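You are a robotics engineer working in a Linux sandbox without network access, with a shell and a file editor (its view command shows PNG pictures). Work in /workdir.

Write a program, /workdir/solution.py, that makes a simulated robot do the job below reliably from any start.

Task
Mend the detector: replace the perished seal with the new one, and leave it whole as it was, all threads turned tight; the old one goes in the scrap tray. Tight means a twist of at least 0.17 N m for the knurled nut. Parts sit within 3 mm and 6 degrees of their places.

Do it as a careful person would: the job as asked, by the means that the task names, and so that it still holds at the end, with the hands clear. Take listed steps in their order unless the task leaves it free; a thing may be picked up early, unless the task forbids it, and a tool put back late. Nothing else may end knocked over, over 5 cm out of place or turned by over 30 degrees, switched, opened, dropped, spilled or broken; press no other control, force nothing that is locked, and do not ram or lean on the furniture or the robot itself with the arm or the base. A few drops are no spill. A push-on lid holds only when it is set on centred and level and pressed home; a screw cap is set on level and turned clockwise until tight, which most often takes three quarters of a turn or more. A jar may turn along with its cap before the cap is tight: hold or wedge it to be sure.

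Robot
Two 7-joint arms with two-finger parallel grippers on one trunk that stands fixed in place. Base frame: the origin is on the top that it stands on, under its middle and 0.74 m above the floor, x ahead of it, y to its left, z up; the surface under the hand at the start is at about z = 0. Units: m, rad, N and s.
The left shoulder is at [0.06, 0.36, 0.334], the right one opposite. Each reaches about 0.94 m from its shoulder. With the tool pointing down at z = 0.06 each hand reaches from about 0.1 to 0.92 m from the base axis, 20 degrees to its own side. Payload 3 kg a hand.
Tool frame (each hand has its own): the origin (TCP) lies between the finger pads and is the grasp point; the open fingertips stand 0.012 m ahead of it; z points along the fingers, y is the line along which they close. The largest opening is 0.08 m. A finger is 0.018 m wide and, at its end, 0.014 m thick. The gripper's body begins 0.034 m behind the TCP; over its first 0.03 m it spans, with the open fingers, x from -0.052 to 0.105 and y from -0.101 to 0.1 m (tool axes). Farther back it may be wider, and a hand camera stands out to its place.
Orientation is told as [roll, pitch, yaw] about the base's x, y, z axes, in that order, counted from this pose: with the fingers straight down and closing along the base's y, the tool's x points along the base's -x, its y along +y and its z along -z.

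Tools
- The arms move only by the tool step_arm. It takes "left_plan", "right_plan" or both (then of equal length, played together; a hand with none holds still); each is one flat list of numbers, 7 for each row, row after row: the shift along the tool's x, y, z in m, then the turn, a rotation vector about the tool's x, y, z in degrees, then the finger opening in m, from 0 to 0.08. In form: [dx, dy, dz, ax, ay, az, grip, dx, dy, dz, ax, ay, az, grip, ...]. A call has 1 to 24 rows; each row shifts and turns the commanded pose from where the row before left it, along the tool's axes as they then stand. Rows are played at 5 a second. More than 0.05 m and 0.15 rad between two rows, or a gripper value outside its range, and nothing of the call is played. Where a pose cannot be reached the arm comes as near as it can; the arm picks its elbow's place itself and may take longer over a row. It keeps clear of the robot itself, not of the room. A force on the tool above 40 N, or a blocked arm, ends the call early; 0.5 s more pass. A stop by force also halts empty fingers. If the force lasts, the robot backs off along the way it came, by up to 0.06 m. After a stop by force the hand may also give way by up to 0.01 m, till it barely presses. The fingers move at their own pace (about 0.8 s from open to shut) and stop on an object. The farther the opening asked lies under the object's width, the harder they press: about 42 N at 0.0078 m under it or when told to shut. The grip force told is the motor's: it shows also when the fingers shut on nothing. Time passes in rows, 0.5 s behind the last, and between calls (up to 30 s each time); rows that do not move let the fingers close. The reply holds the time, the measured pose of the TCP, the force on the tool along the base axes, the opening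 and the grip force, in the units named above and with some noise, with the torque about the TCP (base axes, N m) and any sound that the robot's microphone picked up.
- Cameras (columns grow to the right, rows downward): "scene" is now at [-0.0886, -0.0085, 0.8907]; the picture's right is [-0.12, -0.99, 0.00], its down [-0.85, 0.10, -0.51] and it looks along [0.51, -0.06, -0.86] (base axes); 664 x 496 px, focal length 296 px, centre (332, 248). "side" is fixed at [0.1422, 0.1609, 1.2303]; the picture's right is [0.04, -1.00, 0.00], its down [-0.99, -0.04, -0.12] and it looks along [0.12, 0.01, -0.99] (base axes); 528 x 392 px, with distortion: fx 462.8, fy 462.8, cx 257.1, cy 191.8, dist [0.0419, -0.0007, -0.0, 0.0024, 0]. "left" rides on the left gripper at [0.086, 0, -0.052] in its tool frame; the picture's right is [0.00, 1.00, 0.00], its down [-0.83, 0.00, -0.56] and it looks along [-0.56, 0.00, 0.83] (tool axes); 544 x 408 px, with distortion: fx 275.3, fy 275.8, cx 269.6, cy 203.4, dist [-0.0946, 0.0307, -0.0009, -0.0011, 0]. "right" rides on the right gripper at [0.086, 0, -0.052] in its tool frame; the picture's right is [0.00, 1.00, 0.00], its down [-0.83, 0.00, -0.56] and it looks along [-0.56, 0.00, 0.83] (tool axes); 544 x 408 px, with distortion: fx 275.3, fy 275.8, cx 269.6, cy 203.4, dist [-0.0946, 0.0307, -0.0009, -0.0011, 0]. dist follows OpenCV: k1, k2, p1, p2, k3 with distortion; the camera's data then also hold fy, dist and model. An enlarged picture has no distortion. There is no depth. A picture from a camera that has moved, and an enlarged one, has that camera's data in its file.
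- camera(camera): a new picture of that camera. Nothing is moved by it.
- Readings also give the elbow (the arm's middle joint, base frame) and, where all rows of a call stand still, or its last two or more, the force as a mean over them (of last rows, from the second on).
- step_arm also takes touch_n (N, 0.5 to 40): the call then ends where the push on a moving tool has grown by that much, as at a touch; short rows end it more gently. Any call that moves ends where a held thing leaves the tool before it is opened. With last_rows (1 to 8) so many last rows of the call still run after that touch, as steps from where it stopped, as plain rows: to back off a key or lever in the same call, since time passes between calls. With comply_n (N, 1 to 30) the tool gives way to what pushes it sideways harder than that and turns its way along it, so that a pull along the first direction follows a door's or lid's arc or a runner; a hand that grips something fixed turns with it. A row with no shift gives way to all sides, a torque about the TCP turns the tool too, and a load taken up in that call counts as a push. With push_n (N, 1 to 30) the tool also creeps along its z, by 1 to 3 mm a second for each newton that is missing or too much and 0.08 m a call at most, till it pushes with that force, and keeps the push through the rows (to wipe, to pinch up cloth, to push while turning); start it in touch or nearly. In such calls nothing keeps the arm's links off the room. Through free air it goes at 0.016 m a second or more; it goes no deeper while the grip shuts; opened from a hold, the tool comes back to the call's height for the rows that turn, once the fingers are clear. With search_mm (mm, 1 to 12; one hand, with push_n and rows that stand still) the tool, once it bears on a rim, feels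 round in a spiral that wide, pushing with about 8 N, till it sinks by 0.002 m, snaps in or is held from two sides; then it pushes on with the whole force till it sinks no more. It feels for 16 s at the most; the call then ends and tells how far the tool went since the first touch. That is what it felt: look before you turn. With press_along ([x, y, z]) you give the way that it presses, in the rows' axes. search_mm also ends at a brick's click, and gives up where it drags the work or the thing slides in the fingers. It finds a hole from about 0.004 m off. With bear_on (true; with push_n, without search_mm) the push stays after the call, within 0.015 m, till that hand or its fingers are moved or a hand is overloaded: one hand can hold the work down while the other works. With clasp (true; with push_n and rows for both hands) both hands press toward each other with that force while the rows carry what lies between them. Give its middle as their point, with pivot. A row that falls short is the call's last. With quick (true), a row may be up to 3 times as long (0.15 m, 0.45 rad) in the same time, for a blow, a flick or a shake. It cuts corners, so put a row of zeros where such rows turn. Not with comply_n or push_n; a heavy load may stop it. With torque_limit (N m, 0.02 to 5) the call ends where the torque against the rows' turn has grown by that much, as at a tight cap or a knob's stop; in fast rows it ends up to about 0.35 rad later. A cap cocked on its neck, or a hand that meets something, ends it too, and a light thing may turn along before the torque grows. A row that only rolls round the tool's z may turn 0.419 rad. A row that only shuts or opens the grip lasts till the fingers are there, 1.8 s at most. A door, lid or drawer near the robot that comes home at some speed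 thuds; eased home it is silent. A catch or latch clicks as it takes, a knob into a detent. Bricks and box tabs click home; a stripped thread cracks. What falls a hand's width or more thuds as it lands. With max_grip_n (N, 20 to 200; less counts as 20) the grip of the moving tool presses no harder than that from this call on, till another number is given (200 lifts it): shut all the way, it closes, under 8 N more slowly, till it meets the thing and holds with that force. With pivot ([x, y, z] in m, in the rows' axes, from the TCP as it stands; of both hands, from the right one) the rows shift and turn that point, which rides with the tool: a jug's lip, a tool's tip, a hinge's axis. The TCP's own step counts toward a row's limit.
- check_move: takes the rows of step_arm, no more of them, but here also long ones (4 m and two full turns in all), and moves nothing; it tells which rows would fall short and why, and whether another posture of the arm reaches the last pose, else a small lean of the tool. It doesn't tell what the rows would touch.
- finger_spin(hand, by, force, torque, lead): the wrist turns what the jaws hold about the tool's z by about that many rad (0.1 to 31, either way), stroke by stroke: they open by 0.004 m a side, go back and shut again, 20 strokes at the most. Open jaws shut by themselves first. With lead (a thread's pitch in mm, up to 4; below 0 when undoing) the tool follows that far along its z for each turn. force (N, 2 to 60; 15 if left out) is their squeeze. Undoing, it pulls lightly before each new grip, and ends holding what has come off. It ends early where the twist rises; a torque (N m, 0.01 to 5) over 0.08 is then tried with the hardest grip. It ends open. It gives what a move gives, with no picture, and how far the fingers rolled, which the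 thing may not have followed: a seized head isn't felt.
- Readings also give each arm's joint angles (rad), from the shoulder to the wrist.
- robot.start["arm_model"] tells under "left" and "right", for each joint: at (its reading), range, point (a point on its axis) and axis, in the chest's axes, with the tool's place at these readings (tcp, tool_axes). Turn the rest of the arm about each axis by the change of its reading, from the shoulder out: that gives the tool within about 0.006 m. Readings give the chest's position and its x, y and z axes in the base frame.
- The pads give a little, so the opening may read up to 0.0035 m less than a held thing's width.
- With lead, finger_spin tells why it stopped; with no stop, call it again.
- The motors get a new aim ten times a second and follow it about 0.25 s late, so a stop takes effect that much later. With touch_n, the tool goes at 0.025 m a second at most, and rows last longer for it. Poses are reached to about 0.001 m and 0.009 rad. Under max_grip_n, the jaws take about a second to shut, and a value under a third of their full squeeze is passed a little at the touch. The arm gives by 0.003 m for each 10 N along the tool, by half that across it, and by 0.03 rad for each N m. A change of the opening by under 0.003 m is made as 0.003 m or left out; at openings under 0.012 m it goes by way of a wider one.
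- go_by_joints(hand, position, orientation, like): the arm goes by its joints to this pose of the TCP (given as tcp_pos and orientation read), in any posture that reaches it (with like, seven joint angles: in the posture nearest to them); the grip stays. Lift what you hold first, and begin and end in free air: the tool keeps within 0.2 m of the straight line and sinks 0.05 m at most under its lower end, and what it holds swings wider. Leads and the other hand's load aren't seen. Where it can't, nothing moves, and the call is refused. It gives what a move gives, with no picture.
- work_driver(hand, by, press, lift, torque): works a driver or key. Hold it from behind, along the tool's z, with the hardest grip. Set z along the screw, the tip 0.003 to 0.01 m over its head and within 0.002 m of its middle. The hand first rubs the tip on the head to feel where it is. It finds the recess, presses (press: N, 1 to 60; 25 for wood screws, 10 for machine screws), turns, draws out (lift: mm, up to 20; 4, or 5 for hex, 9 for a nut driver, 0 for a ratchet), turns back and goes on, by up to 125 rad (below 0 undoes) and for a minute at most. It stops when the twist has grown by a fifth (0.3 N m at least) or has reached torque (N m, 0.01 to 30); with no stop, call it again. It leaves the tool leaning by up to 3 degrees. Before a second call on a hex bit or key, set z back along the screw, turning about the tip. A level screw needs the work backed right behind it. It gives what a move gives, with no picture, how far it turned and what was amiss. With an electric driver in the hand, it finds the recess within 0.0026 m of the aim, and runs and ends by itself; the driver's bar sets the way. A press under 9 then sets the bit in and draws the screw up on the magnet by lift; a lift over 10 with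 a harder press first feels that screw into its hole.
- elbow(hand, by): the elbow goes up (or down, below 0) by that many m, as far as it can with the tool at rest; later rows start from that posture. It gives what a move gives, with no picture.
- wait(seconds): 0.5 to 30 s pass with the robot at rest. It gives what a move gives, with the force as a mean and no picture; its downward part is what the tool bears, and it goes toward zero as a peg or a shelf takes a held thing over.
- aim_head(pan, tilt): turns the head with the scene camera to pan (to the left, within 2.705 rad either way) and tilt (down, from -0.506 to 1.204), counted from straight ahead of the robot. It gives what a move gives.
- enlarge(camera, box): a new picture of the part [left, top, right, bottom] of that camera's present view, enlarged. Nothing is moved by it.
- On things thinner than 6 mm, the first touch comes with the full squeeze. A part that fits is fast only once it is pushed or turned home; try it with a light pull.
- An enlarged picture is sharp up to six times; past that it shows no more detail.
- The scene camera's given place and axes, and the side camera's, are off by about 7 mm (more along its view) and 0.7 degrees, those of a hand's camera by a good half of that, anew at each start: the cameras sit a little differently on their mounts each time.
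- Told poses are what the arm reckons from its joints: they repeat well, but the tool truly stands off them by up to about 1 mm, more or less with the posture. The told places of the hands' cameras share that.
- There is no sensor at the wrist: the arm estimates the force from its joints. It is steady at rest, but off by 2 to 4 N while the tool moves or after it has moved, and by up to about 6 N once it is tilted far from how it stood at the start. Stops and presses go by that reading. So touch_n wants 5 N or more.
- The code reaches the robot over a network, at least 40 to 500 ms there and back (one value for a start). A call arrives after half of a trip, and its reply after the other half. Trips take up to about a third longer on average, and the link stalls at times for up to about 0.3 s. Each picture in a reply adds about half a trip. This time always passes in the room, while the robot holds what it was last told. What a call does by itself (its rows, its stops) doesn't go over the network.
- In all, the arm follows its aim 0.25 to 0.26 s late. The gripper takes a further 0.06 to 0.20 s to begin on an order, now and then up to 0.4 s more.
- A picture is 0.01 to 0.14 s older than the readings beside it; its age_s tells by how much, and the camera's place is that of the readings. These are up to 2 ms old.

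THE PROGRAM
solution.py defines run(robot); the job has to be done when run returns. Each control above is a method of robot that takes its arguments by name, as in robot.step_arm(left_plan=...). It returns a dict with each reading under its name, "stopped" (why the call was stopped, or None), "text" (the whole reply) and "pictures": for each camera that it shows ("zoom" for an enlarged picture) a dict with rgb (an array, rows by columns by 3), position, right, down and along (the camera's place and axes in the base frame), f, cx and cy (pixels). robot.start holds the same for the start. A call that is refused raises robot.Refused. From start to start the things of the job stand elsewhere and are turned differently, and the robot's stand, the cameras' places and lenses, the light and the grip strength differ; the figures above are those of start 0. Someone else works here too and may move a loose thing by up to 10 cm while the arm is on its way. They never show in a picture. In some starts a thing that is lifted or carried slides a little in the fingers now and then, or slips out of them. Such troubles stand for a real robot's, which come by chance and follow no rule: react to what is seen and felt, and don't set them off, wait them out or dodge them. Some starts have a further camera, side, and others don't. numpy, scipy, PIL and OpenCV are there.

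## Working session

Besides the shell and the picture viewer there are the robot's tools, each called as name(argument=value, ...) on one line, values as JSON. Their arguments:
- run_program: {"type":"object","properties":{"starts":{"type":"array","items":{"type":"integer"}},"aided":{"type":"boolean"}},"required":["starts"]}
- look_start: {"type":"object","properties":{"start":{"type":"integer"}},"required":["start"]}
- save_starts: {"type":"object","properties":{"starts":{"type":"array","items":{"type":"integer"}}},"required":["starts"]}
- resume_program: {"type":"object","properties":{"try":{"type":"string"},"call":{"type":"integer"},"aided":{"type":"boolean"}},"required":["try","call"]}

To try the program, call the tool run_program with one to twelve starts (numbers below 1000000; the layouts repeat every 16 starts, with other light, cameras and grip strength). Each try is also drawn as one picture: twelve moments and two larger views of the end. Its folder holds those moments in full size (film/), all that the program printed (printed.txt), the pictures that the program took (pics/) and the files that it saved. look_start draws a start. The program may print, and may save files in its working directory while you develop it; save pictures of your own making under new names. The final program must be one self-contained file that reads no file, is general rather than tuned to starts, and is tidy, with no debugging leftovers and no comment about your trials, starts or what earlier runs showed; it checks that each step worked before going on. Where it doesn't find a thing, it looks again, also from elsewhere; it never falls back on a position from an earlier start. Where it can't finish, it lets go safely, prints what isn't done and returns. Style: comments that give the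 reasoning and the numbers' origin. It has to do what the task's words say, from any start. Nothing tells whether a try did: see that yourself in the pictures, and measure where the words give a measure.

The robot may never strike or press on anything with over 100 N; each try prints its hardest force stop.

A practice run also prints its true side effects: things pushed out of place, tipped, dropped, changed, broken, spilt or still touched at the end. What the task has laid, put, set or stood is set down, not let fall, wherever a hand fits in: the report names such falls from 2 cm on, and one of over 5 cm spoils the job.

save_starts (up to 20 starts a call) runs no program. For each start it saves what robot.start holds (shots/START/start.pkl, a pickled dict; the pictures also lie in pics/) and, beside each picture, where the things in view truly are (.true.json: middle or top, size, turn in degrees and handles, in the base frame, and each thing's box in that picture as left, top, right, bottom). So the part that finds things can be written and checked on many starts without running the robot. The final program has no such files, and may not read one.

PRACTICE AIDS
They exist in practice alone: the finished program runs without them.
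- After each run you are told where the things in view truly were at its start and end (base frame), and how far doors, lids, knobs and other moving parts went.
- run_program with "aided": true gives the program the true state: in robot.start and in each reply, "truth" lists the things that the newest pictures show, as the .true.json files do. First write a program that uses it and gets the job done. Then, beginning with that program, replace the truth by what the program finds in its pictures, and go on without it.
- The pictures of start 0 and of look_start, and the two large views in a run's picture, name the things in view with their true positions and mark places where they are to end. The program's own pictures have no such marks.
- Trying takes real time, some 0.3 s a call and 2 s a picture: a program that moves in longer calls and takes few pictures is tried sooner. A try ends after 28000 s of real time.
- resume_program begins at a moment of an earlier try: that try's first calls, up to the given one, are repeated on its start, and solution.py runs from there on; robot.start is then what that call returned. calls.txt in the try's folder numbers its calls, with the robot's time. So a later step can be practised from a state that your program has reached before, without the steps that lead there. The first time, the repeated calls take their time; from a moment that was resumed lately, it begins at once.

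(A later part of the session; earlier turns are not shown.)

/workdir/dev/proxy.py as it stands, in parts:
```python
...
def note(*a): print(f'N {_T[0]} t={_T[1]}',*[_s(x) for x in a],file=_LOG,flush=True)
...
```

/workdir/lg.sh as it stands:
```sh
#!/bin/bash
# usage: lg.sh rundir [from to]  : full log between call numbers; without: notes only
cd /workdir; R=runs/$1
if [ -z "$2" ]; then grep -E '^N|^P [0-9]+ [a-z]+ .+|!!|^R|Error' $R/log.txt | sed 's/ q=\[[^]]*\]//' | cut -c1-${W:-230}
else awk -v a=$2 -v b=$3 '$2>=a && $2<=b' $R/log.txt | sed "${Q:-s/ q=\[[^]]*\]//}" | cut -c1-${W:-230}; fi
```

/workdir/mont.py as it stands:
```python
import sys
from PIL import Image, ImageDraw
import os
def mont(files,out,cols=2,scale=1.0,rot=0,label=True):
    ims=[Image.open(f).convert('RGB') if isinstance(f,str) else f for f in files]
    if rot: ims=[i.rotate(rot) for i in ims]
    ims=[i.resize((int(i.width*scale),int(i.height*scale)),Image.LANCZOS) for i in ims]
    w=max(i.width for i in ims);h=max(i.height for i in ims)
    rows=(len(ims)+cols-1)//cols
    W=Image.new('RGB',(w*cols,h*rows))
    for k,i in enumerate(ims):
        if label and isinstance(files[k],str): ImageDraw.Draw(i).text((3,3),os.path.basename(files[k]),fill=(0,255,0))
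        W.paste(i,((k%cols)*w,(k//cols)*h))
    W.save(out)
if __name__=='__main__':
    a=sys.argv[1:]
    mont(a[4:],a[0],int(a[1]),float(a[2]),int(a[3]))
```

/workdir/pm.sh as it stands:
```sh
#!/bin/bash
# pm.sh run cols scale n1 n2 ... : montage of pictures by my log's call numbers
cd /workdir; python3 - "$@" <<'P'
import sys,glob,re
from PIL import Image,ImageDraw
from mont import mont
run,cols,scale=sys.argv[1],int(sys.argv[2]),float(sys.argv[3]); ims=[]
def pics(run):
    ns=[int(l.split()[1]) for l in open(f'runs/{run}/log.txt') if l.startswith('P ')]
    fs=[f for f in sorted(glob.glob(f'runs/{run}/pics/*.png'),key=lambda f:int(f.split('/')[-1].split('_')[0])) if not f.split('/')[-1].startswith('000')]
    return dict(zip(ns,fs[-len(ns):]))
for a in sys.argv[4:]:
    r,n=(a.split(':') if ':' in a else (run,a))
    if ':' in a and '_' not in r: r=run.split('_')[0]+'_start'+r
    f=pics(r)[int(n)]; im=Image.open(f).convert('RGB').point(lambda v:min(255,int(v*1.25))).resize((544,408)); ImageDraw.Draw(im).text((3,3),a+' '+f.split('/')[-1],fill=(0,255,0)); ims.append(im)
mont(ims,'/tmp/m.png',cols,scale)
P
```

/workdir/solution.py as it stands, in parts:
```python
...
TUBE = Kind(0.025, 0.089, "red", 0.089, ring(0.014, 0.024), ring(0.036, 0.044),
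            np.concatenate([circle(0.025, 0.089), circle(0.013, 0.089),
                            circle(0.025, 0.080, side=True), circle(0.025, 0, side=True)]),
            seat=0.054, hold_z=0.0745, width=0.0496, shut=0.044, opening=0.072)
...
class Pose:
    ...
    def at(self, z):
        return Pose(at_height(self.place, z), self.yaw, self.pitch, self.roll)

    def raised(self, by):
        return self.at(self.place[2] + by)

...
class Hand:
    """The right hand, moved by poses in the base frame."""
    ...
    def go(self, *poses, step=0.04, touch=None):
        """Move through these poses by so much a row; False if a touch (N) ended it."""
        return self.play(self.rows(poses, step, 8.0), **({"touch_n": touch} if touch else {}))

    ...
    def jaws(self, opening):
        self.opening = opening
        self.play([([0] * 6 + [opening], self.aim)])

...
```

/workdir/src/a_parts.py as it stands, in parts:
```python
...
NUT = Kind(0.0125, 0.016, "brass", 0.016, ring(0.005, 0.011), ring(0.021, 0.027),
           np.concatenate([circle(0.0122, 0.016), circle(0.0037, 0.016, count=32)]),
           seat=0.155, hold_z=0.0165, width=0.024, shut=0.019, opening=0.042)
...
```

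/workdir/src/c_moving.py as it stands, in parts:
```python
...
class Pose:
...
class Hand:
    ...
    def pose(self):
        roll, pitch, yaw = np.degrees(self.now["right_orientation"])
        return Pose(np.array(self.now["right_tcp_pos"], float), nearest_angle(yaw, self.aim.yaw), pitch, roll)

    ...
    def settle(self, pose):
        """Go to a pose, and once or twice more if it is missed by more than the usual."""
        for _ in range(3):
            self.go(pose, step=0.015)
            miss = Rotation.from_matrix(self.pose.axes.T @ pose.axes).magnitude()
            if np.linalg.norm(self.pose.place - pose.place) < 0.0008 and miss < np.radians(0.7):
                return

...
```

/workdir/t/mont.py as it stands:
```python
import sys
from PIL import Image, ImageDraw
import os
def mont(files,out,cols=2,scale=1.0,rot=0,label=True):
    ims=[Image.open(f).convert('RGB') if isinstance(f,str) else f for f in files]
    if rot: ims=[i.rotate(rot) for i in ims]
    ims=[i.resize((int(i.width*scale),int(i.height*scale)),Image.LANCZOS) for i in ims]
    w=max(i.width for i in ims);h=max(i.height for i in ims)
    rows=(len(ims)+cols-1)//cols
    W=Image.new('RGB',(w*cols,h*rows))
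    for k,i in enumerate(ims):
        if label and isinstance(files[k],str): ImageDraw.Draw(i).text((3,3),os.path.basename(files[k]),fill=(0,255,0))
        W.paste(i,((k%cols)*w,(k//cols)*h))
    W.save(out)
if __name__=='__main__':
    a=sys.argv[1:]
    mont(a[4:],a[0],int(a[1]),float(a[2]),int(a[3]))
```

View /tmp/m.png

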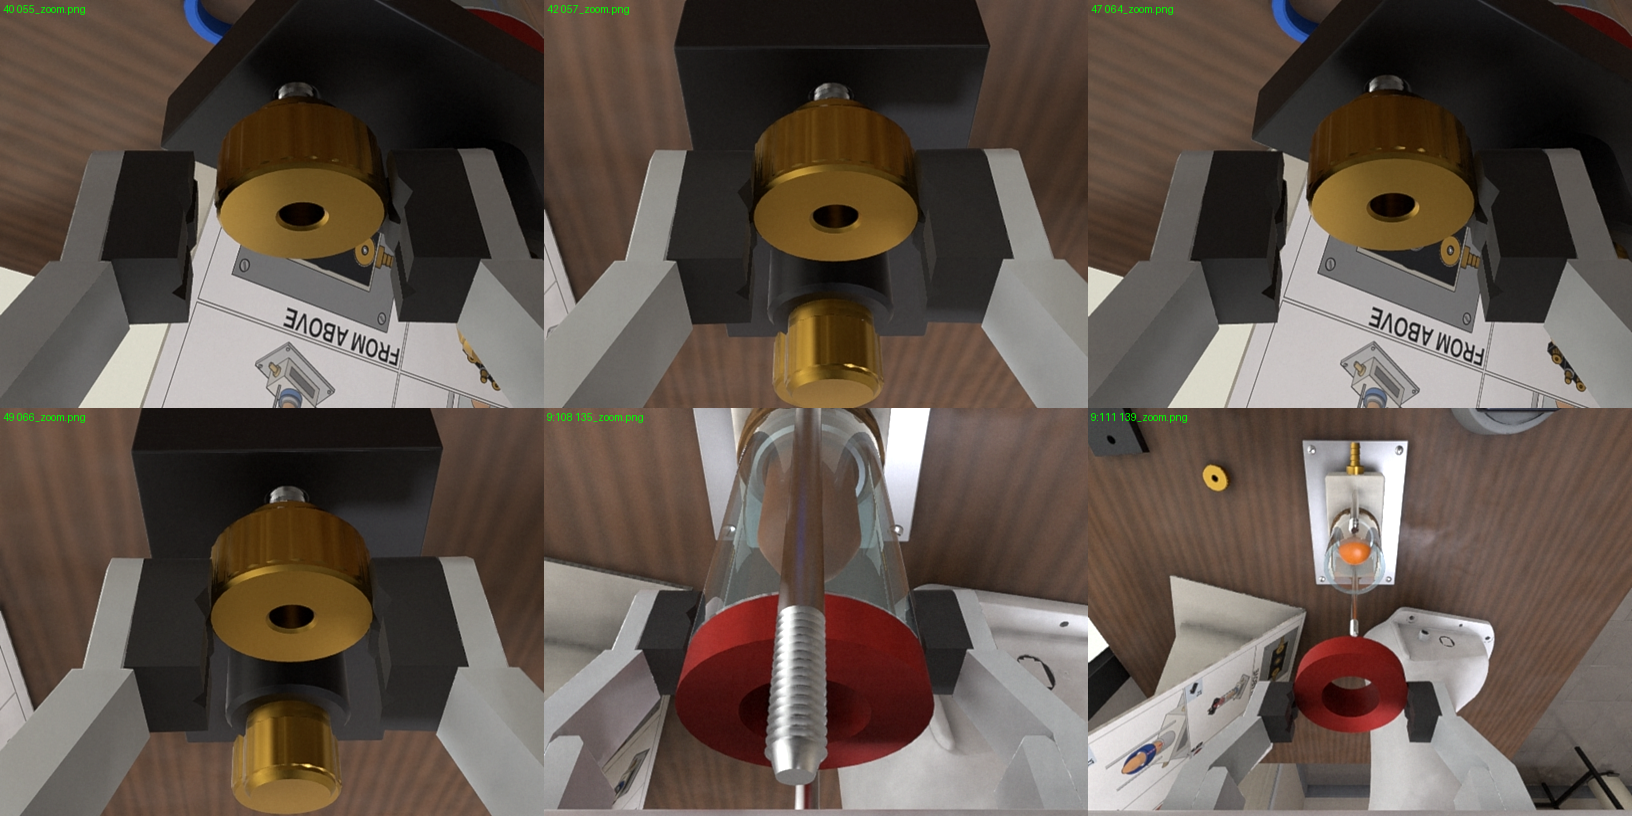

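```bash
cd /workdir && cat runs/030_start9/printed.txt; sed -n 105,112p runs/030_start9/calls.txt | cut -c1-400; echo; ./lg.sh 030_start1 275 330 | cut -c1-210
```

```text
Not done: the sight tube is no longer between the fingers
105 241.4 s step_arm
106 243.4 s step_arm
107 245.3 s step_arm
108 245.4 s enlarge
109 247.7 s step_arm
110 249.7 s step_arm
111 249.8 s enlarge
112 252.5 s wait

P 275 right nut[235 99 164]
m 276 t=606.7 1 [234.5 99.5 169.2] [-0.2 0.2 145.1] F[0.6 -1.6 -0.3] Mz=0.04 w=29.0 gf=0.1   
m 277 t=608.0 1 [234.6 99.5 169.1] [-0.2 0.2 145.1] F[1.2 -1.3 -0.4] Mz=0.05 w=24.2 gf=38.0   
m 278 t=612.6 15 [236.1 99.5 168.9] [0.0 -0.2 34.6] F[5.8 0.0 -0.4] Mz=0.18 w=24.2 gf=38.1 {'torque_limit': 0.3}  
N 278 t=612.6 tighten 0 0 True 34.61 (0.17 -0.07 0.18)
m 279 t=614.2 1 [236.1 99.4 168.8] [0.0 -0.2 34.5] F[-0.9 -1.3 -0.1] Mz=0.13 w=32.2 gf=0.0   
m 280 t=617.8 14 [232.8 99.5 171.8] [0.2 0.2 145.1] F[0.6 -1.7 -1.8] Mz=0.04 w=32.2 gf=0.1   
m 281 t=618.9 1 [233.5 100.2 172.2] [0.0 0.2 144.9] F[2.0 -0.1 -0.1] Mz=0.03 w=23.7 gf=38.2   
m 282 t=623.1 15 [236.7 99.9 171.8] [0.0 -0.3 35.2] F[11.5 2.8 -0.6] Mz=0.04 w=23.7 gf=37.9 {'torque_limit': 0.3}  
N 282 t=623.1 tighten 0 1 True 35.24 (-0.07 -0.2 0.04)
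m 283 t=624.7 1 [236.6 99.9 171.8] [0.0 -0.3 35.2] F[0.1 0.5 -0.7] Mz=0.05 w=31.7 gf=0.0   
m 284 t=628.2 14 [231.0 100.0 171.8] [0.1 0.2 145.0] F[0.5 0.3 -1.7] Mz=0.05 w=31.7 gf=0.1   
m 285 t=629.6 1 [232.2 101.0 172.3] [-0.1 0.2 144.8] F[3.0 4.4 -0.7] Mz=0.09 w=24.2 gf=38.0   
m 286 t=634.3 15 [236.1 99.6 172.5] [-0.1 -0.3 35.0] F[13.6 3.2 -0.4] Mz=0.12 w=23.7 gf=37.2 {'torque_limit': 0.3}  
N 286 t=634.3 tighten 0 2 True 35.01 (0.13 -0.22 0.12)
m 287 t=635.9 1 [236.1 99.6 172.4] [0.0 -0.2 35.0] F[-0.2 0.8 -0.3] Mz=0.04 w=31.7 gf=0.0   
m 288 t=639.4 14 [230.9 99.5 170.4] [0.2 0.2 145.1] F[0.7 -0.9 -0.4] Mz=0.04 w=31.7 gf=0.1   
m 289 t=640.6 1 [232.2 101.3 171.1] [0.1 0.2 144.9] F[5.2 4.3 -1.5] Mz=0.17 w=23.7 gf=38.1   
m 290 t=643.1 15 [234.8 102.6 171.3] [-0.2 -0.4 95.6] F[0.9 2.6 -1.5] Mz=0.09 w=23.7 gf=37.9 {'torque_limit': 0.3} TORQUE 
N 290 t=643.1 tighten 0 3 False 95.57 (-0.05 -0.13 0.09)
m 291 t=644.3 1 [234.8 102.5 171.3] [-0.2 -0.4 95.6] F[0.1 0.4 -1.0] Mz=0.14 w=31.7 gf=0.1   
m 292 t=645.5 2 [234.4 99.7 171.9] [-0.1 -0.1 105.5] F[0.0 -0.7 -1.2] Mz=0.18 w=31.7 gf=0.0   
m 293 t=658.4 finger_spin [235.4 99.9 171.5] [0.0 -0.2 90.4] F[0.1 -0.9 -0.9] Mz=0.10 w=37.6 gf=0.1 {'by': 0.6, 'force': 40, 'torque': 0.25, 'lead': 1} !! the twist at the wrist rose to the torque asked for !! 
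N 293 t=658.4 spin the twist at the wrist rose to the torque asked for time_s: 658.4
P 294 right head[234 139 164]y-90t1 nut[235 99 163]
m 295 t=660.2 3 [235.2 100.3 215.6] [-0.1 -0.2 90.4] F[0.5 -0.4 -2.8] Mz=0.12 w=31.7 gf=0.1   
m 296 t=661.6 3 [233.8 181.5 214.1] [0.1 0.3 90.0] F[1.4 -2.1 -0.6] Mz=0.10 w=41.6 gf=0.0   
m 297 t=662.7 2 [233.7 181.9 195.1] [0.1 0.1 90.0] F[-0.4 0.1 0.2] Mz=0.17 w=41.6 gf=0.1   
m 298 t=664.5 5 [233.9 182.2 171.6] [0.0 0.1 90.0] F[0.0 -1.1 -0.4] Mz=0.25 w=41.6 gf=0.1 {'touch_n': 7}  
m 299 t=666.2 4 [233.4 182.2 171.9] [-0.2 0.0 145.3] F[0.3 0.6 -1.1] Mz=-0.14 w=28.6 gf=0.1   
m 300 t=667.3 1 [233.4 182.2 171.8] [-0.2 -0.1 144.8] F[0.3 0.5 -1.4] Mz=-0.13 w=28.6 gf=0.1   
m 301 t=668.4 1 [233.4 182.2 171.8] [-0.4 -0.1 144.8] F[0.2 -0.2 -1.4] Mz=-0.15 w=23.7 gf=37.7   
m 302 t=671.6 15 [235.2 183.0 172.0] [-0.1 -0.1 98.6] F[2.5 -0.3 -0.8] Mz=-0.01 w=23.7 gf=38.3 {'torque_limit': 0.3} TORQUE 
N 302 t=671.6 tighten 1 0 False 98.61 (0.18 0.21 -0.01)
m 303 t=673.4 1 [235.2 183.0 171.9] [-0.1 -0.1 98.5] F[2.0 0.0 -1.4] Mz=-0.04 w=31.7 gf=0.0   
m 304 t=674.4 1 [234.0 181.7 171.4] [0.0 -0.1 105.1] F[0.4 -0.6 -0.4] Mz=-0.02 w=31.7 gf=0.0   
m 305 t=680.3 finger_spin [235.2 181.8 171.5] [0.1 -0.2 70.7] F[-0.3 -0.2 0.0] Mz=0.10 w=37.9 gf=0.1 {'by': 0.6, 'force': 40, 'torque': 0.25, 'lead': 1}  !! ['fingers rolled: 0.593', 'strokes: 1']
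N 305 t=680.3 spin None time_s: 680.3
m 306 t=682.1 5 [233.8 182.3 171.2] [0.0 0.0 105.3] F[2.2 -0.6 -1.5] Mz=0.01 w=31.8 gf=0.0   
m 307 t=687.8 finger_spin [235.6 182.5 172.1] [0.0 -0.1 70.6] F[0.3 -0.6 -1.9] Mz=0.16 w=38.2 gf=0.1 {'by': 0.6, 'force': 40, 'torque': 0.25, 'lead': 1}  !! ['fingers rolled: 0.593', 'strokes: 1']
N 307 t=687.8 spin None time_s: 687.8
m 308 t=689.5 5 [233.8 182.5 171.7] [-0.1 0.1 105.2] F[0.8 -1.2 -0.4] Mz=0.21 w=32.2 gf=0.1   
m 309 t=695.5 finger_spin [236.0 182.8 171.7] [0.0 0.1 70.7] F[0.0 0.0 -0.3] Mz=-0.01 w=38.1 gf=0.1 {'by': 0.6, 'force': 40, 'torque': 0.25, 'lead': 1}  !! ['fingers rolled: 0.593', 'strokes: 1']
N 309 t=695.5 spin None time_s: 695.5
m 310 t=697.3 5 [234.0 181.8 171.3] [-0.1 0.2 105.1] F[0.6 1.0 -0.4] Mz=0.05 w=32.2 gf=0.0   
m 311 t=703.3 finger_spin [234.8 182.0 171.9] [0.0 0.1 70.5] F[1.6 -0.2 -0.2] Mz=0.12 w=38.1 gf=0.0 {'by': 0.6, 'force': 40, 'torque': 0.25, 'lead': 1}  !! ['fingers rolled: 0.593', 'strokes: 1']
N 311 t=703.3 spin None time_s: 703.3
m 312 t=705.0 5 [234.0 181.5 171.4] [-0.1 -0.1 105.2] F[0.4 -1.1 -0.4] Mz=-0.02 w=32.0 gf=0.1   
m 313 t=712.9 finger_spin [235.5 182.1 171.7] [0.0 -0.1 70.6] F[0.4 -1.3 -1.2] Mz=0.05 w=37.6 gf=0.0 {'by': 0.6, 'force': 40, 'torque': 0.25, 'lead': 1}  !! ['fingers rolled: 0.593', 'strokes: 1']
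N 313 t=712.9 spin None time_s: 712.9
m 314 t=714.6 5 [233.6 182.7 171.3] [-0.1 0.0 105.3] F[1.0 -0.4 -0.4] Mz=-0.04 w=31.7 gf=0.1   
m 315 t=729.9 finger_spin [235.7 182.3 171.4] [0.0 0.0 67.4] F[-0.2 -0.5 -1.5] Mz=0.18 w=37.6 gf=0.1 {'by': 0.6, 'force': 40, 'torque': 0.25, 'lead': 1} !! the twist at the wrist rose to the torque asked for !!
N 315 t=729.9 spin the twist at the wrist rose to the torque asked for time_s: 729.9
P 316 right tube[235 140 94] head[235 139 164]y-91 nut[235 181 163]
m 317 t=731.6 3 [236.0 182.1 214.6] [0.0 -0.1 67.4] F[-1.2 -0.2 -1.2] Mz=0.06 w=31.7 gf=0.0   
m 318 t=733.0 3 [234.3 99.7 215.2] [0.2 -0.3 89.9] F[0.0 1.1 -1.6] Mz=0.12 w=41.6 gf=0.1   
m 319 t=734.4 2 [234.1 99.7 194.5] [0.2 0.1 90.1] F[0.3 0.4 0.5] Mz=0.06 w=41.6 gf=0.0   
m 320 t=736.2 5 [234.0 99.8 171.8] [-0.3 0.1 90.1] F[1.0 -0.8 0.2] Mz=0.16 w=41.6 gf=0.1 {'touch_n': 7}  
m 321 t=738.0 4 [234.1 99.7 171.4] [0.1 0.3 145.0] F[0.3 -1.2 0.3] Mz=0.21 w=28.6 gf=0.1   
m 322 t=738.9 1 [234.1 99.7 171.4] [0.1 0.3 145.0] F[-0.2 -1.2 0.7] Mz=0.21 w=28.6 gf=0.1   
m 323 t=740.1 1 [234.1 99.7 171.4] [0.1 0.3 145.0] F[-0.7 -2.4 2.2] Mz=0.32 w=23.8 gf=38.4   
m 324 t=741.4 15 [233.9 99.9 171.4] [0.0 0.3 144.0] F[1.3 2.0 -0.9] Mz=0.16 w=24.0 gf=37.6 {'torque_limit': 0.3} TORQUE 
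N 324 t=741.4 tighten 0 0 False 144 (-0.06 0.03 0.16)
m 325 t=742.6 1 [233.9 99.9 171.3] [0.0 0.3 144.1] F[-0.4 -0.2 -1.0] Mz=0.19 w=31.8 gf=0.0   
m 326 t=744.4 5 [233.7 100.3 171.5] [-0.1 0.1 104.7] F[0.3 -1.4 -0.6] Mz=0.02 w=31.8 gf=0.1   
m 327 t=757.1 finger_spin [235.2 100.8 171.5] [0.0 0.0 91.3] F[0.6 -0.3 -1.1] Mz=0.09 w=37.6 gf=0.1 {'by': 0.6, 'force': 40, 'torque': 0.25, 'lead': 1} !! the twist at the wrist rose to the torque asked for !! 
N 327 t=757.1 spin the twist at the wrist rose to the torque asked for time_s: 757.1
P 328 right 
m 329 t=759.2 5 [235.5 100.6 310.1] [0.0 -0.1 91.3] F[-1.2 -0.6 -1.3] Mz=0.03 w=31.7 gf=0.1   
P 330 right 
```

```bash
cd /workdir && ./pm.sh 030_start14 3 1 157 160 4:131 4:135 6:136 5:130
```

```text
(no output)
```

View /tmp/m.png

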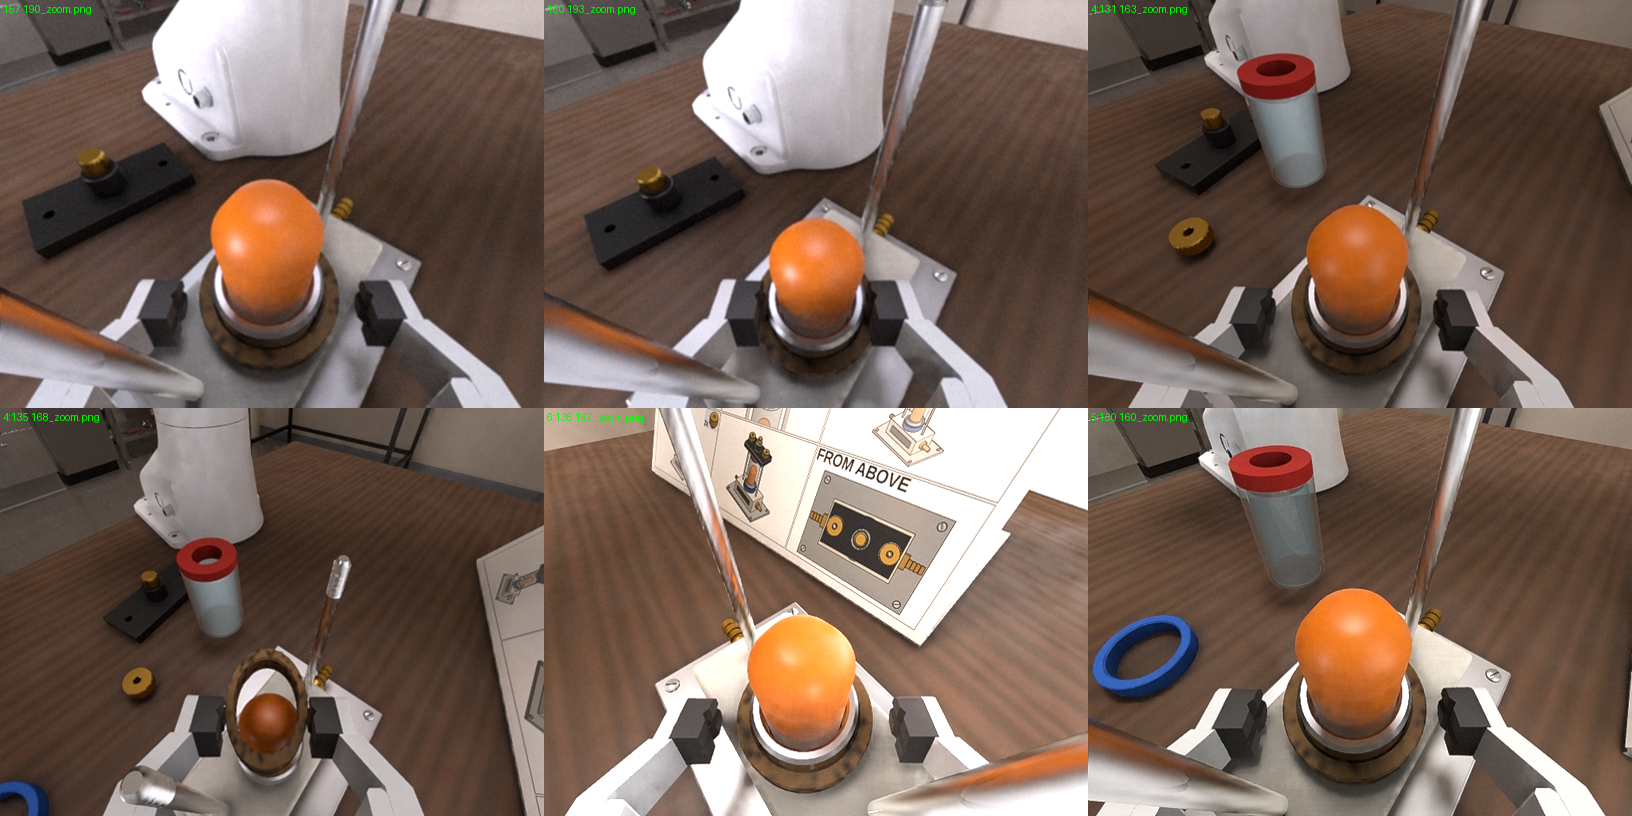

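```bash
cd /workdir && mkdir -p exp && cat > mk.sh <<'E'
#!/bin/bash
# mk.sh exp/file.py : solution = sources + experiment (redefines run) + proxy
cd /workdir; cat src/[a-z]_*.py $1 dev/proxy.py > solution.py; python3 -c "import ast;ast.parse(open('/workdir/solution.py').read())"
E
chmod +x mk.sh; cat > exp/e1.py <<'E'

def run(robot):
    note(list(robot.start.keys()))
    hand = Hand(robot); hand.opening = TUBE.shut
    p = hand.pose
    for i in range(8):
        try:
            hand.go(p.raised(0.004*(i+1)), step=0.005, touch=15)
        except Trouble as t:
            note(t)
        robot.camera(camera="right")
    hand.go(p.raised(0.001), step=0.003, touch=8)
    hand.jaws(0.07)
    hand.go(p.at(0.25))
    # does a call start from the commanded or the measured pose?
    for i in range(16):
        s = 1 if i % 2 else -1
        r = robot.step_arm(right_plan=[0.0, 0.01*s, 0.0, 0, 0, 0, 0.07])
    for i in range(12):
        r = robot.step_arm(right_plan=[0.0, 0.0, 0.0, 0, 0, 22, 0.07]*5+[0.0, 0.0, 0.0, 0, 0, -22, 0.07]*5)
E
./mk.sh exp/e1.py; ls runs | tail -3
```

```text
030_start6
030_start7
030_start9
```

resume_program(try="030_start9", call=108, aided=true)

```text
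start 9: the program ran to its end; ended at 305 s after 47 calls; force stops 0; side effects: none; picture: runs/031_start9/film.png
truly, at the start (base frame, m): seal middle [0.167, -0.024, 0.006], turned -51.0 degrees; sight tube middle [0.135, 0.14, 0.094], turned -90.0 degrees; vent head middle [0.135, 0.14, 0.164], turned -90.0 degrees; knurled nut middle [0.135, 0.181, 0.163], turned -90.0 degrees; knurled nut middle [0.135, 0.099, 0.163], turned -90.0 degrees; perished seal middle [0.135, 0.14, 0.048], turned -90.0 degrees; scrap tray top [0.166, -0.179, 0.004], turned -68.0 degrees; leaflet middle [0.364, 0.443, 0.133], turned -107.0 degrees
truly, at the end (base frame, m): detector float middle [0.135, 0.14, 0.073], turned -90.0 degrees; seal middle [0.167, -0.024, 0.006], turned -51.0 degrees; sight tube middle [0.135, 0.141, 0.094], turned -104.0 degrees; top gasket middle [0.135, 0.142, 0.136], turned -106.0 degrees; vent head middle [0.385, 0.015, 0.021], turned -86.0 degrees; knurled nut middle [0.261, 0.016, 0.008], turned -47.0 degrees; knurled nut middle [0.286, 0.09, 0.008], turned -24.0 degrees; perished seal middle [0.135, 0.14, 0.048], turned -94.0 degrees; scrap tray top [0.166, -0.179, 0.004], turned -68.0 degrees; scrap tray middle [0.166, -0.179, 0.011], turned -68.0 degrees; leaflet middle [0.364, 0.443, 0.133], turned -107.0 degrees
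```

```bash
cd /workdir && ./lg.sh 031_start9 0 99 | cut -c1-260; cat runs/031_start9/printed.txt
```

```text
N 0 t=0 (stopped text time_s left_tcp_pos left_orientation left_force left_moment left_grip_width left_grip_force left_joint angles left_elbow right_tcp_pos right_orientation right_force right_moment right_grip_width right_grip_fo
m 1 t=246.3 1 [135.3 141.4 131.9] [0.0 0.0 90.1] F[-0.8 1.2 -0.6] Mz=-0.09 w=49.7 gf=24.1 {'touch_n': 15}  
P 2 right float[135 140 73] seal[167 -24 6] tube[135 140 98] gasket[135 140 139] head[385 15 21]y-86 nut[261 16 8] nut[286 90 8] old[135 140 48] tray[166 -179 4]y-68 tray[166 -179 11]y-68
m 3 t=247.3 1 [135.0 141.0 135.9] [0.0 0.0 90.2] F[-0.4 0.7 -0.4] Mz=-0.18 w=49.7 gf=23.5 {'touch_n': 15}  
P 4 right tube[135 140 102] gasket[135 140 144]
m 5 t=248.2 1 [136.3 141.2 141.1] [0.0 0.0 90.1] F[0.2 0.9 -0.9] Mz=-0.20 w=49.7 gf=24.3 {'touch_n': 15}  
P 6 right tube[136 140 107] gasket[136 140 148]
m 7 t=250.5 1 [134.9 141.2 145.0] [0.0 0.0 90.2] F[0.2 -0.7 2.0] Mz=-0.18 w=47.9 gf=18.8 {'touch_n': 15}  
P 8 right tube[135 141 94]t1 gasket[135 143 136]t1
m 9 t=252.2 1 [135.8 141.3 148.3] [0.0 0.0 90.2] F[0.0 0.1 -1.3] Mz=-0.14 w=47.9 gf=19.0 {'touch_n': 15}  
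P 10 right tube[136 141 98]t1 gasket[136 143 139]t1
m 11 t=253.2 1 [135.8 141.1 152.1] [0.0 0.0 90.2] F[0.4 1.1 -1.9] Mz=-0.12 w=47.9 gf=18.7 {'touch_n': 15}  
P 12 right tube[136 141 101]t1 gasket[136 143 143]t1
m 13 t=254.2 1 [134.9 141.7 156.5] [0.0 0.0 90.2] F[0.2 0.4 -2.1] Mz=-0.16 w=47.9 gf=19.1 {'touch_n': 15}  
P 14 right tube[135 141 106]t1 gasket[135 143 147]t1
m 15 t=255.2 1 [135.3 141.8 159.3] [0.0 0.0 90.2] F[-0.3 0.6 -1.9] Mz=-0.17 w=47.9 gf=19.8 {'touch_n': 15}  
P 16 right tube[135 141 109]t1 gasket[135 143 150]t1
m 17 t=257.4 11 [135.0 141.6 145.1] [0.0 0.0 90.2] F[-0.2 0.4 -0.1] Mz=0.05 w=47.9 gf=19.5 {'touch_n': 8} TOUCH 
m 18 t=258.5 1 [135.0 141.6 145.1] [0.0 0.0 90.2] F[-0.2 0.7 -0.3] Mz=0.05 w=69.6 gf=0.0   
m 19 t=259.7 3 [136.1 141.3 250.1] [0.0 -0.1 90.2] F[-1.0 1.1 -0.3] Mz=-0.11 w=69.6 gf=0.1   
m 20 t=260.5 1 [146.0 141.4 250.0] [0.1 0.0 90.6] F[-1.3 1.5 0.2] Mz=-0.05 w=69.6 gf=0.0   
m 21 t=261.3 1 [135.7 141.3 249.9] [0.0 0.0 90.7] F[1.1 0.9 0.2] Mz=-0.03 w=69.6 gf=0.0   
m 22 t=262.2 1 [146.3 141.5 249.7] [0.1 0.0 90.7] F[-0.5 1.2 0.0] Mz=-0.01 w=69.6 gf=0.1   
m 23 t=263.0 1 [136.2 141.4 249.5] [0.0 0.0 90.6] F[0.1 1.6 0.3] Mz=-0.04 w=69.6 gf=0.0   
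m 24 t=263.8 1 [146.0 141.6 249.6] [0.1 0.1 90.7] F[-0.5 1.2 -0.4] Mz=0.01 w=69.6 gf=0.0   
m 25 t=264.6 1 [136.3 141.5 250.4] [0.0 0.1 90.7] F[0.3 0.9 -0.1] Mz=-0.12 w=69.6 gf=0.0   
m 26 t=265.4 1 [145.8 141.4 249.8] [0.1 0.1 90.7] F[-0.3 0.6 -0.2] Mz=-0.07 w=69.6 gf=0.0   
m 27 t=266.3 1 [136.4 141.1 249.7] [0.0 0.1 90.7] F[1.4 1.1 -1.3] Mz=-0.01 w=69.6 gf=0.0   
m 28 t=267.1 1 [146.4 141.2 249.8] [0.1 0.1 90.7] F[0.6 1.6 -1.9] Mz=0.04 w=69.6 gf=0.0   
m 29 t=267.9 1 [135.9 141.0 250.5] [0.0 0.1 90.7] F[0.4 1.9 -1.4] Mz=-0.05 w=69.6 gf=0.1   
m 30 t=268.7 1 [146.0 141.3 250.6] [0.1 0.1 90.7] F[-0.6 0.9 -0.3] Mz=-0.10 w=69.6 gf=0.0   
m 31 t=269.6 1 [136.2 141.1 250.2] [0.0 0.1 90.7] F[0.2 1.0 -0.5] Mz=0.04 w=69.6 gf=0.1   
m 32 t=270.4 1 [146.7 141.1 250.4] [0.1 0.1 90.7] F[0.0 0.3 0.6] Mz=-0.17 w=69.6 gf=0.0   
m 33 t=271.2 1 [136.0 141.1 250.0] [0.0 0.1 90.7] F[-0.2 1.5 0.3] Mz=-0.10 w=69.6 gf=0.0   
m 34 t=272.0 1 [145.9 141.1 250.0] [0.1 0.1 90.7] F[0.0 0.3 -0.3] Mz=-0.02 w=69.6 gf=0.1   
m 35 t=272.8 1 [135.8 140.9 249.8] [0.0 0.1 90.7] F[0.5 0.0 -0.9] Mz=-0.06 w=69.6 gf=0.0   
m 36 t=275.4 10 [136.2 141.7 249.8] [0.2 0.3 91.0] F[0.2 0.9 0.6] Mz=-0.03 w=69.6 gf=0.0   
m 37 t=278.1 10 [136.5 141.6 249.5] [0.3 0.1 90.7] F[-0.5 0.6 -0.3] Mz=-0.04 w=69.6 gf=0.1   
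m 38 t=280.7 10 [136.3 141.5 249.7] [0.4 0.1 91.1] F[-0.2 1.5 0.5] Mz=-0.03 w=69.6 gf=0.1   
m 39 t=283.3 10 [136.3 141.5 250.1] [0.3 0.2 90.9] F[0.5 1.9 0.0] Mz=0.01 w=69.6 gf=0.0   
m 40 t=285.9 10 [136.3 141.5 249.7] [0.4 0.0 91.0] F[-0.3 0.0 -1.5] Mz=0.02 w=69.6 gf=0.1   
m 41 t=288.6 10 [136.5 141.4 249.8] [0.3 0.2 90.8] F[-0.1 0.6 -0.4] Mz=0.07 w=69.6 gf=0.1   
m 42 t=291.2 10 [135.8 141.5 250.5] [-0.1 0.0 91.1] F[-1.2 0.9 -0.1] Mz=-0.05 w=69.6 gf=0.0   
m 43 t=293.8 10 [135.9 141.5 249.9] [0.3 0.1 91.2] F[0.1 1.4 0.5] Mz=0.01 w=69.6 gf=0.1   
m 44 t=296.4 10 [136.1 141.7 250.9] [0.3 0.2 91.0] F[-0.8 0.5 -0.6] Mz=-0.13 w=69.6 gf=0.0   
m 45 t=299.0 10 [135.8 141.6 250.5] [0.4 0.0 90.9] F[0.1 0.8 0.2] Mz=-0.01 w=69.6 gf=0.0   
m 46 t=301.8 10 [136.0 141.8 249.9] [0.1 0.3 90.9] F[0.8 0.7 -0.1] Mz=0.06 w=69.6 gf=0.1   
m 47 t=304.4 10 [136.1 141.7 249.6] [0.3 0.1 90.9] F[-0.8 1.2 -0.1] Mz=-0.04 w=69.6 gf=0.0   
```

```bash
cd /workdir && cat > exp/e2.py <<'E'

def run(robot):
    hand = Hand(robot); hand.opening = NUT.shut
    p = hand.pose
    g = NUT.shut
    hand.go(p.at(0.23))
    for i in range(4):
        robot.step_arm(right_plan=[0.0, 0.0, -0.00004, 0, 0, 0, g]*24)
    for i in range(4):
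        robot.step_arm(right_plan=[0.0, 0.0, -0.00006, 0, 0, 0, g]*24)
    for i in range(3):
        robot.step_arm(right_plan=[0.0, 0.0, 0, 0, 0, 0.04, g]*24)
    for i in range(3):
        hand.now = robot.step_arm(right_plan=[0.0, 0.0, 0, 0, 0, 0.06, g]*24)
    hand.aim = hand.pose
    stud = np.array([0.3353, 0.1808, 0])
    for k, (dx, dy, kw) in enumerate([(1.2, 1.2, dict(search_mm=4)), (-2.5, 0, dict(search_mm=4)), (0, 2.5, dict(search_mm=4)), (0, 0, dict(search_mm=4)),
                                      (2.5, -2.5, dict(search_mm=5)), (1.2, 1.2, dict(comply_n=1.5)), (-2, 0, dict(comply_n=1.5)), (0, 0, {})]):
        q = Pose(stud + [dx / 1000, dy / 1000, 0.195], 145)
        hand.go(q); hand.settle(q.at(0.188))
        note("try", dx, dy, kw)
        hand.now = robot.step_arm(right_plan=[0, 0, 0, 0, 0, 0, g] * (2 if 'search_mm' in kw else 12), push_n=8, **kw)
        hand.aim = hand.pose
        robot.camera(camera="right")
        hand.go(hand.pose.at(0.195), step=0.002, touch=12)
E
./mk.sh exp/e2.py
```

```text
(no output)
```

resume_program(try="030_start15", call=233, aided=true)

```text
start 15: the program crashed; ended at 581 s after 37 calls; force stops 1, the hardest at 40 N; side effects: fob nut0 is still touched; picture: runs/032_start15/film.png
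truly, at the start (base frame, m): detector float middle [0.335, 0.14, 0.073], turned -90.0 degrees; seal middle [0.139, 0.008, 0.006], turned -134.0 degrees; sight tube middle [0.335, 0.14, 0.094], turned -90.0 degrees; vent head middle [0.335, 0.14, 0.164], turned -90.0 degrees; knurled nut middle [0.335, 0.181, 0.163], turned -90.0 degrees; knurled nut middle [0.335, 0.099, 0.163], turned -90.0 degrees; perished seal middle [0.335, 0.14, 0.048], turned -90.0 degrees; scrap tray top [0.291, -0.192, 0.004], turned -57.0 degrees; leaflet middle [0.507, 0.492, 0.133], turned -72.0 degrees; scrap tray middle [0.291, -0.192, 0.011], turned -57.0 degrees
truly, at the end (base frame, m): detector float middle [0.335, 0.14, 0.073], turned -90.0 degrees; seal middle [0.335, 0.14, 0.048], turned -145.0 degrees; sight tube middle [0.335, 0.14, 0.094], turned -90.0 degrees; top gasket middle [0.335, 0.14, 0.136], turned -90.0 degrees; vent head middle [0.336, 0.141, 0.164], turned -90.0 degrees; knurled nut middle [0.335, 0.181, 0.169], turned -20.0 degrees; knurled nut middle [0.21, 0.115, 0.008], turned 12.0 degrees; perished seal middle [0.286, -0.183, 0.01], turned -102.0 degrees; scrap tray top [0.291, -0.192, 0.004], turned -57.0 degrees; leaflet middle [0.507, 0.492, 0.133], turned -72.0 degrees; scrap tray middle [0.291, -0.192, 0.011], turned -57.0 degrees
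Traceback (most recent call last):
  File "solution.py", line 1219, in run
    try: _run(_Proxy(robot))
         ~~~~^^^^^^^^^^^^^^^
  File "solution.py", line 1163, in run
    hand.go(q); hand.settle(q.at(0.188))
    ~~~~~~~^^^
  File "solution.py", line 495, in go
    return self.play(self.rows(poses, step, 8.0), **({"touch_n": touch} if touch else {}))
           ~~~~~~~~~^^^^^^^^^^^^^^^^^^^^^^^^^^^^^^^^^^^^^^^^^^^^^^^^^^^^^^^^^^^^^^^^^^^^^^
  File "solution.py", line 487, in play
    raise Trouble(stopped or "a pose was out of reach")
<run_path>.Trouble: stopped in row 1 (right hand): the force on the tool passed its limit at 40 N (the readings are from after the stop); the commanded pose is now the measured one
```

```bash
cd /workdir && W=420 ./lg.sh 032_start15 0 99; cat runs/032_start15/printed.txt
```

```text
m 1 t=465.3 1 [336.5 181.6 230.8] [0.1 0.0 144.8] F[-2.4 -0.2 -0.4] Mz=-0.04 w=24.3 gf=19.4   
m 2 t=470.9 24 [336.1 181.9 230.7] [0.0 0.0 144.9] F[-2.4 -0.3 0.2] Mz=-0.02 w=24.3 gf=19.1   
m 3 t=476.5 24 [336.1 181.9 230.7] [0.0 0.0 144.9] F[-2.5 -0.5 0.1] Mz=-0.01 w=24.3 gf=19.2   
m 4 t=482.1 24 [336.1 181.9 230.7] [0.0 0.0 144.9] F[-2.3 -0.2 0.2] Mz=0.00 w=24.3 gf=19.4   
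m 5 t=487.7 24 [336.1 181.9 230.7] [0.0 0.0 144.9] F[-2.2 -0.4 0.3] Mz=-0.01 w=24.3 gf=19.2   
m 6 t=493.3 24 [336.4 182.0 233.0] [0.0 0.0 144.9] F[-2.3 0.0 -1.1] Mz=0.03 w=24.3 gf=19.4   
m 7 t=498.9 24 [336.3 181.8 234.8] [0.0 0.0 144.9] F[-2.5 -0.9 -0.5] Mz=0.02 w=24.3 gf=18.7   
m 8 t=504.5 24 [336.4 181.9 237.1] [0.0 0.0 144.9] F[-2.2 -1.0 -0.8] Mz=0.08 w=24.3 gf=18.8   
m 9 t=510.1 24 [336.2 181.7 239.6] [0.0 0.0 144.9] F[-2.3 -0.2 -0.7] Mz=0.08 w=24.3 gf=19.3   
m 10 t=515.7 24 [336.2 181.7 240.4] [0.0 0.0 143.9] F[-1.9 0.2 -1.0] Mz=-0.04 w=24.3 gf=18.3   
m 11 t=521.3 24 [336.2 181.6 240.2] [0.0 0.0 143.4] F[-1.6 0.6 -1.5] Mz=-0.10 w=24.3 gf=18.9   
m 12 t=526.9 24 [336.2 181.6 239.9] [0.0 0.0 142.4] F[-1.8 0.4 -1.4] Mz=0.02 w=24.3 gf=19.0   
m 13 t=532.5 24 [336.2 181.6 240.4] [0.0 0.0 140.9] F[-0.8 0.8 -1.2] Mz=0.05 w=24.3 gf=18.6   
m 14 t=538.1 24 [336.2 181.6 239.9] [0.0 0.0 139.4] F[-1.2 1.3 0.0] Mz=0.07 w=24.3 gf=18.8   
m 15 t=543.7 24 [336.1 181.6 240.4] [0.0 0.0 137.9] F[-1.4 1.1 -0.6] Mz=0.12 w=24.3 gf=19.1   
m 16 t=544.9 2 [336.5 181.9 194.5] [0.1 0.0 144.6] F[-3.2 0.8 1.4] Mz=0.12 w=24.3 gf=19.1   
m 17 t=545.9 1 [336.8 182.1 188.1] [0.1 0.1 145.1] F[-1.5 0.5 1.9] Mz=0.07 w=24.3 gf=19.3   
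N 17 t=545.9 try 1.2 1.2 {'search_mm': 4}
m 18 t=549.2 2 [335.4 180.7 177.8] [0.0 0.0 145.1] F[-3.2 1.5 2.0] Mz=0.04 w=24.3 gf=18.8 {'push_n': 8, 'search_mm': 4} !! stopped in row 2 (right hand): it sank and bears again, or is held from two sides; the commanded pose is now the measured one !! ['the right tool went since the first touch: [-0.0013, -0.0012, -0.0071]']
P 19 right float[335 140 73] seal[335 140 48] tube[335 140 94] gasket[335 140 136] head[336 141 164]y-90 nut[335 181 169] nut[210 115 8] old[286 -183 10] tray[291 -192 4]y-57 tray[291 -192 11]y-57
m 20 t=552.2 9 [335.0 181.1 194.6] [-0.1 0.0 145.1] F[-4.0 -1.4 0.3] Mz=0.05 w=24.3 gf=19.4 {'touch_n': 12}  
m 21 t=553.2 1 [333.0 181.3 195.6] [-0.1 0.0 145.1] F[-2.6 -1.3 0.4] Mz=0.07 w=24.3 gf=19.2   
m 22 t=554.3 1 [333.2 180.6 188.4] [-0.1 0.0 145.1] F[-3.1 -0.3 -0.1] Mz=0.26 w=24.3 gf=18.9   
N 22 t=554.3 try -2.5 0 {'search_mm': 4}
m 23 t=557.2 2 [335.2 181.1 178.1] [-0.1 0.0 145.1] F[-4.1 0.5 0.6] Mz=0.11 w=24.3 gf=19.0 {'push_n': 8, 'search_mm': 4} !! stopped in row 2 (right hand): it sank and bears again, or is held from two sides; the commanded pose is now the measured one !! ['the right tool went since the first touch: [0.0011, -0.0001, -0.0066]']
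P 24 right 
m 25 t=560.3 9 [334.7 181.2 195.1] [-0.1 0.0 145.1] F[-2.7 -0.1 -1.8] Mz=0.06 w=24.3 gf=18.9 {'touch_n': 12}  
m 26 t=561.3 1 [335.5 183.3 194.5] [0.0 0.0 145.1] F[-2.0 -0.1 -0.7] Mz=0.10 w=24.3 gf=19.0   
m 27 t=562.3 1 [335.8 183.5 188.6] [-0.1 0.0 145.1] F[-3.0 -0.2 0.8] Mz=0.15 w=24.3 gf=19.1   
m 28 t=563.3 1 [335.0 183.1 188.4] [-0.1 0.0 145.1] F[-2.2 0.4 1.1] Mz=0.10 w=24.3 gf=18.5   
N 28 t=563.3 try 0 2.5 {'search_mm': 4}
m 29 t=566.4 2 [334.9 181.1 177.9] [-0.1 0.0 145.1] F[-1.8 -0.3 0.8] Mz=0.14 w=24.3 gf=18.4 {'push_n': 8, 'search_mm': 4} !! stopped in row 2 (right hand): it sank and bears again, or is held from two sides; the commanded pose is now the measured one !! ['the right tool went since the first touch: [-0.0005, -0.0018, -0.0075]']
P 30 right 
m 31 t=569.5 9 [334.7 181.3 194.7] [-0.2 0.0 145.1] F[-2.5 -0.7 -2.2] Mz=0.10 w=24.3 gf=18.5 {'touch_n': 12}  
m 32 t=570.5 1 [335.4 180.5 195.4] [-0.2 0.0 145.1] F[-2.9 -0.2 -2.0] Mz=0.02 w=24.3 gf=18.6   
m 33 t=571.5 1 [335.6 180.5 188.1] [-0.2 0.0 145.1] F[-2.1 0.3 -0.5] Mz=0.10 w=24.3 gf=18.6   
N 33 t=571.5 try 0 0 {'search_mm': 4}
m 34 t=577.6 2 [335.9 180.4 177.6] [-0.8 0.1 145.7] F[-0.8 1.5 1.0] Mz=-0.01 w=23.9 gf=17.7 {'push_n': 8, 'search_mm': 4} !! stopped in row 2 (right hand): it sank and bears again, or is held from two sides; the commanded pose is now the measured one !! ['the right tool went since the first touch: [0.0007, -0.0006, -0.0005]']
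P 35 right 
m 36 t=579.6 9 [335.9 180.4 177.6] [-0.6 0.1 145.7] F[-1.2 1.1 1.2] Mz=-0.02 w=23.9 gf=16.8 {'touch_n': 12} TOUCH 
m 37 t=581.0 1 [337.0 179.8 189.3] [-0.4 0.0 145.2] F[-2.6 1.9 2.9] Mz=0.09 w=17.9 gf=0.0  !! stopped in row 1 (right hand): the force on the tool passed its limit at 40 N (the readings are from after the stop); the commanded pose is now the measured one 
Traceback (most recent call last):
  File "solution.py", line 1219, in run
    try: _run(_Proxy(robot))
         ~~~~^^^^^^^^^^^^^^^
  File "solution.py", line 1163, in run
    hand.go(q); hand.settle(q.at(0.188))
    ~~~~~~~^^^
  File "solution.py", line 495, in go
    return self.play(self.rows(poses, step, 8.0), **({"touch_n": touch} if touch else {}))
           ~~~~~~~~~^^^^^^^^^^^^^^^^^^^^^^^^^^^^^^^^^^^^^^^^^^^^^^^^^^^^^^^^^^^^^^^^^^^^^^
  File "solution.py", line 487, in play
    raise Trouble(stopped or "a pose was out of reach")
<run_path>.Trouble: stopped in row 1 (right hand): the force on the tool passed its limit at 40 N (the readings are from after the stop); the commanded pose is now the measured one
```

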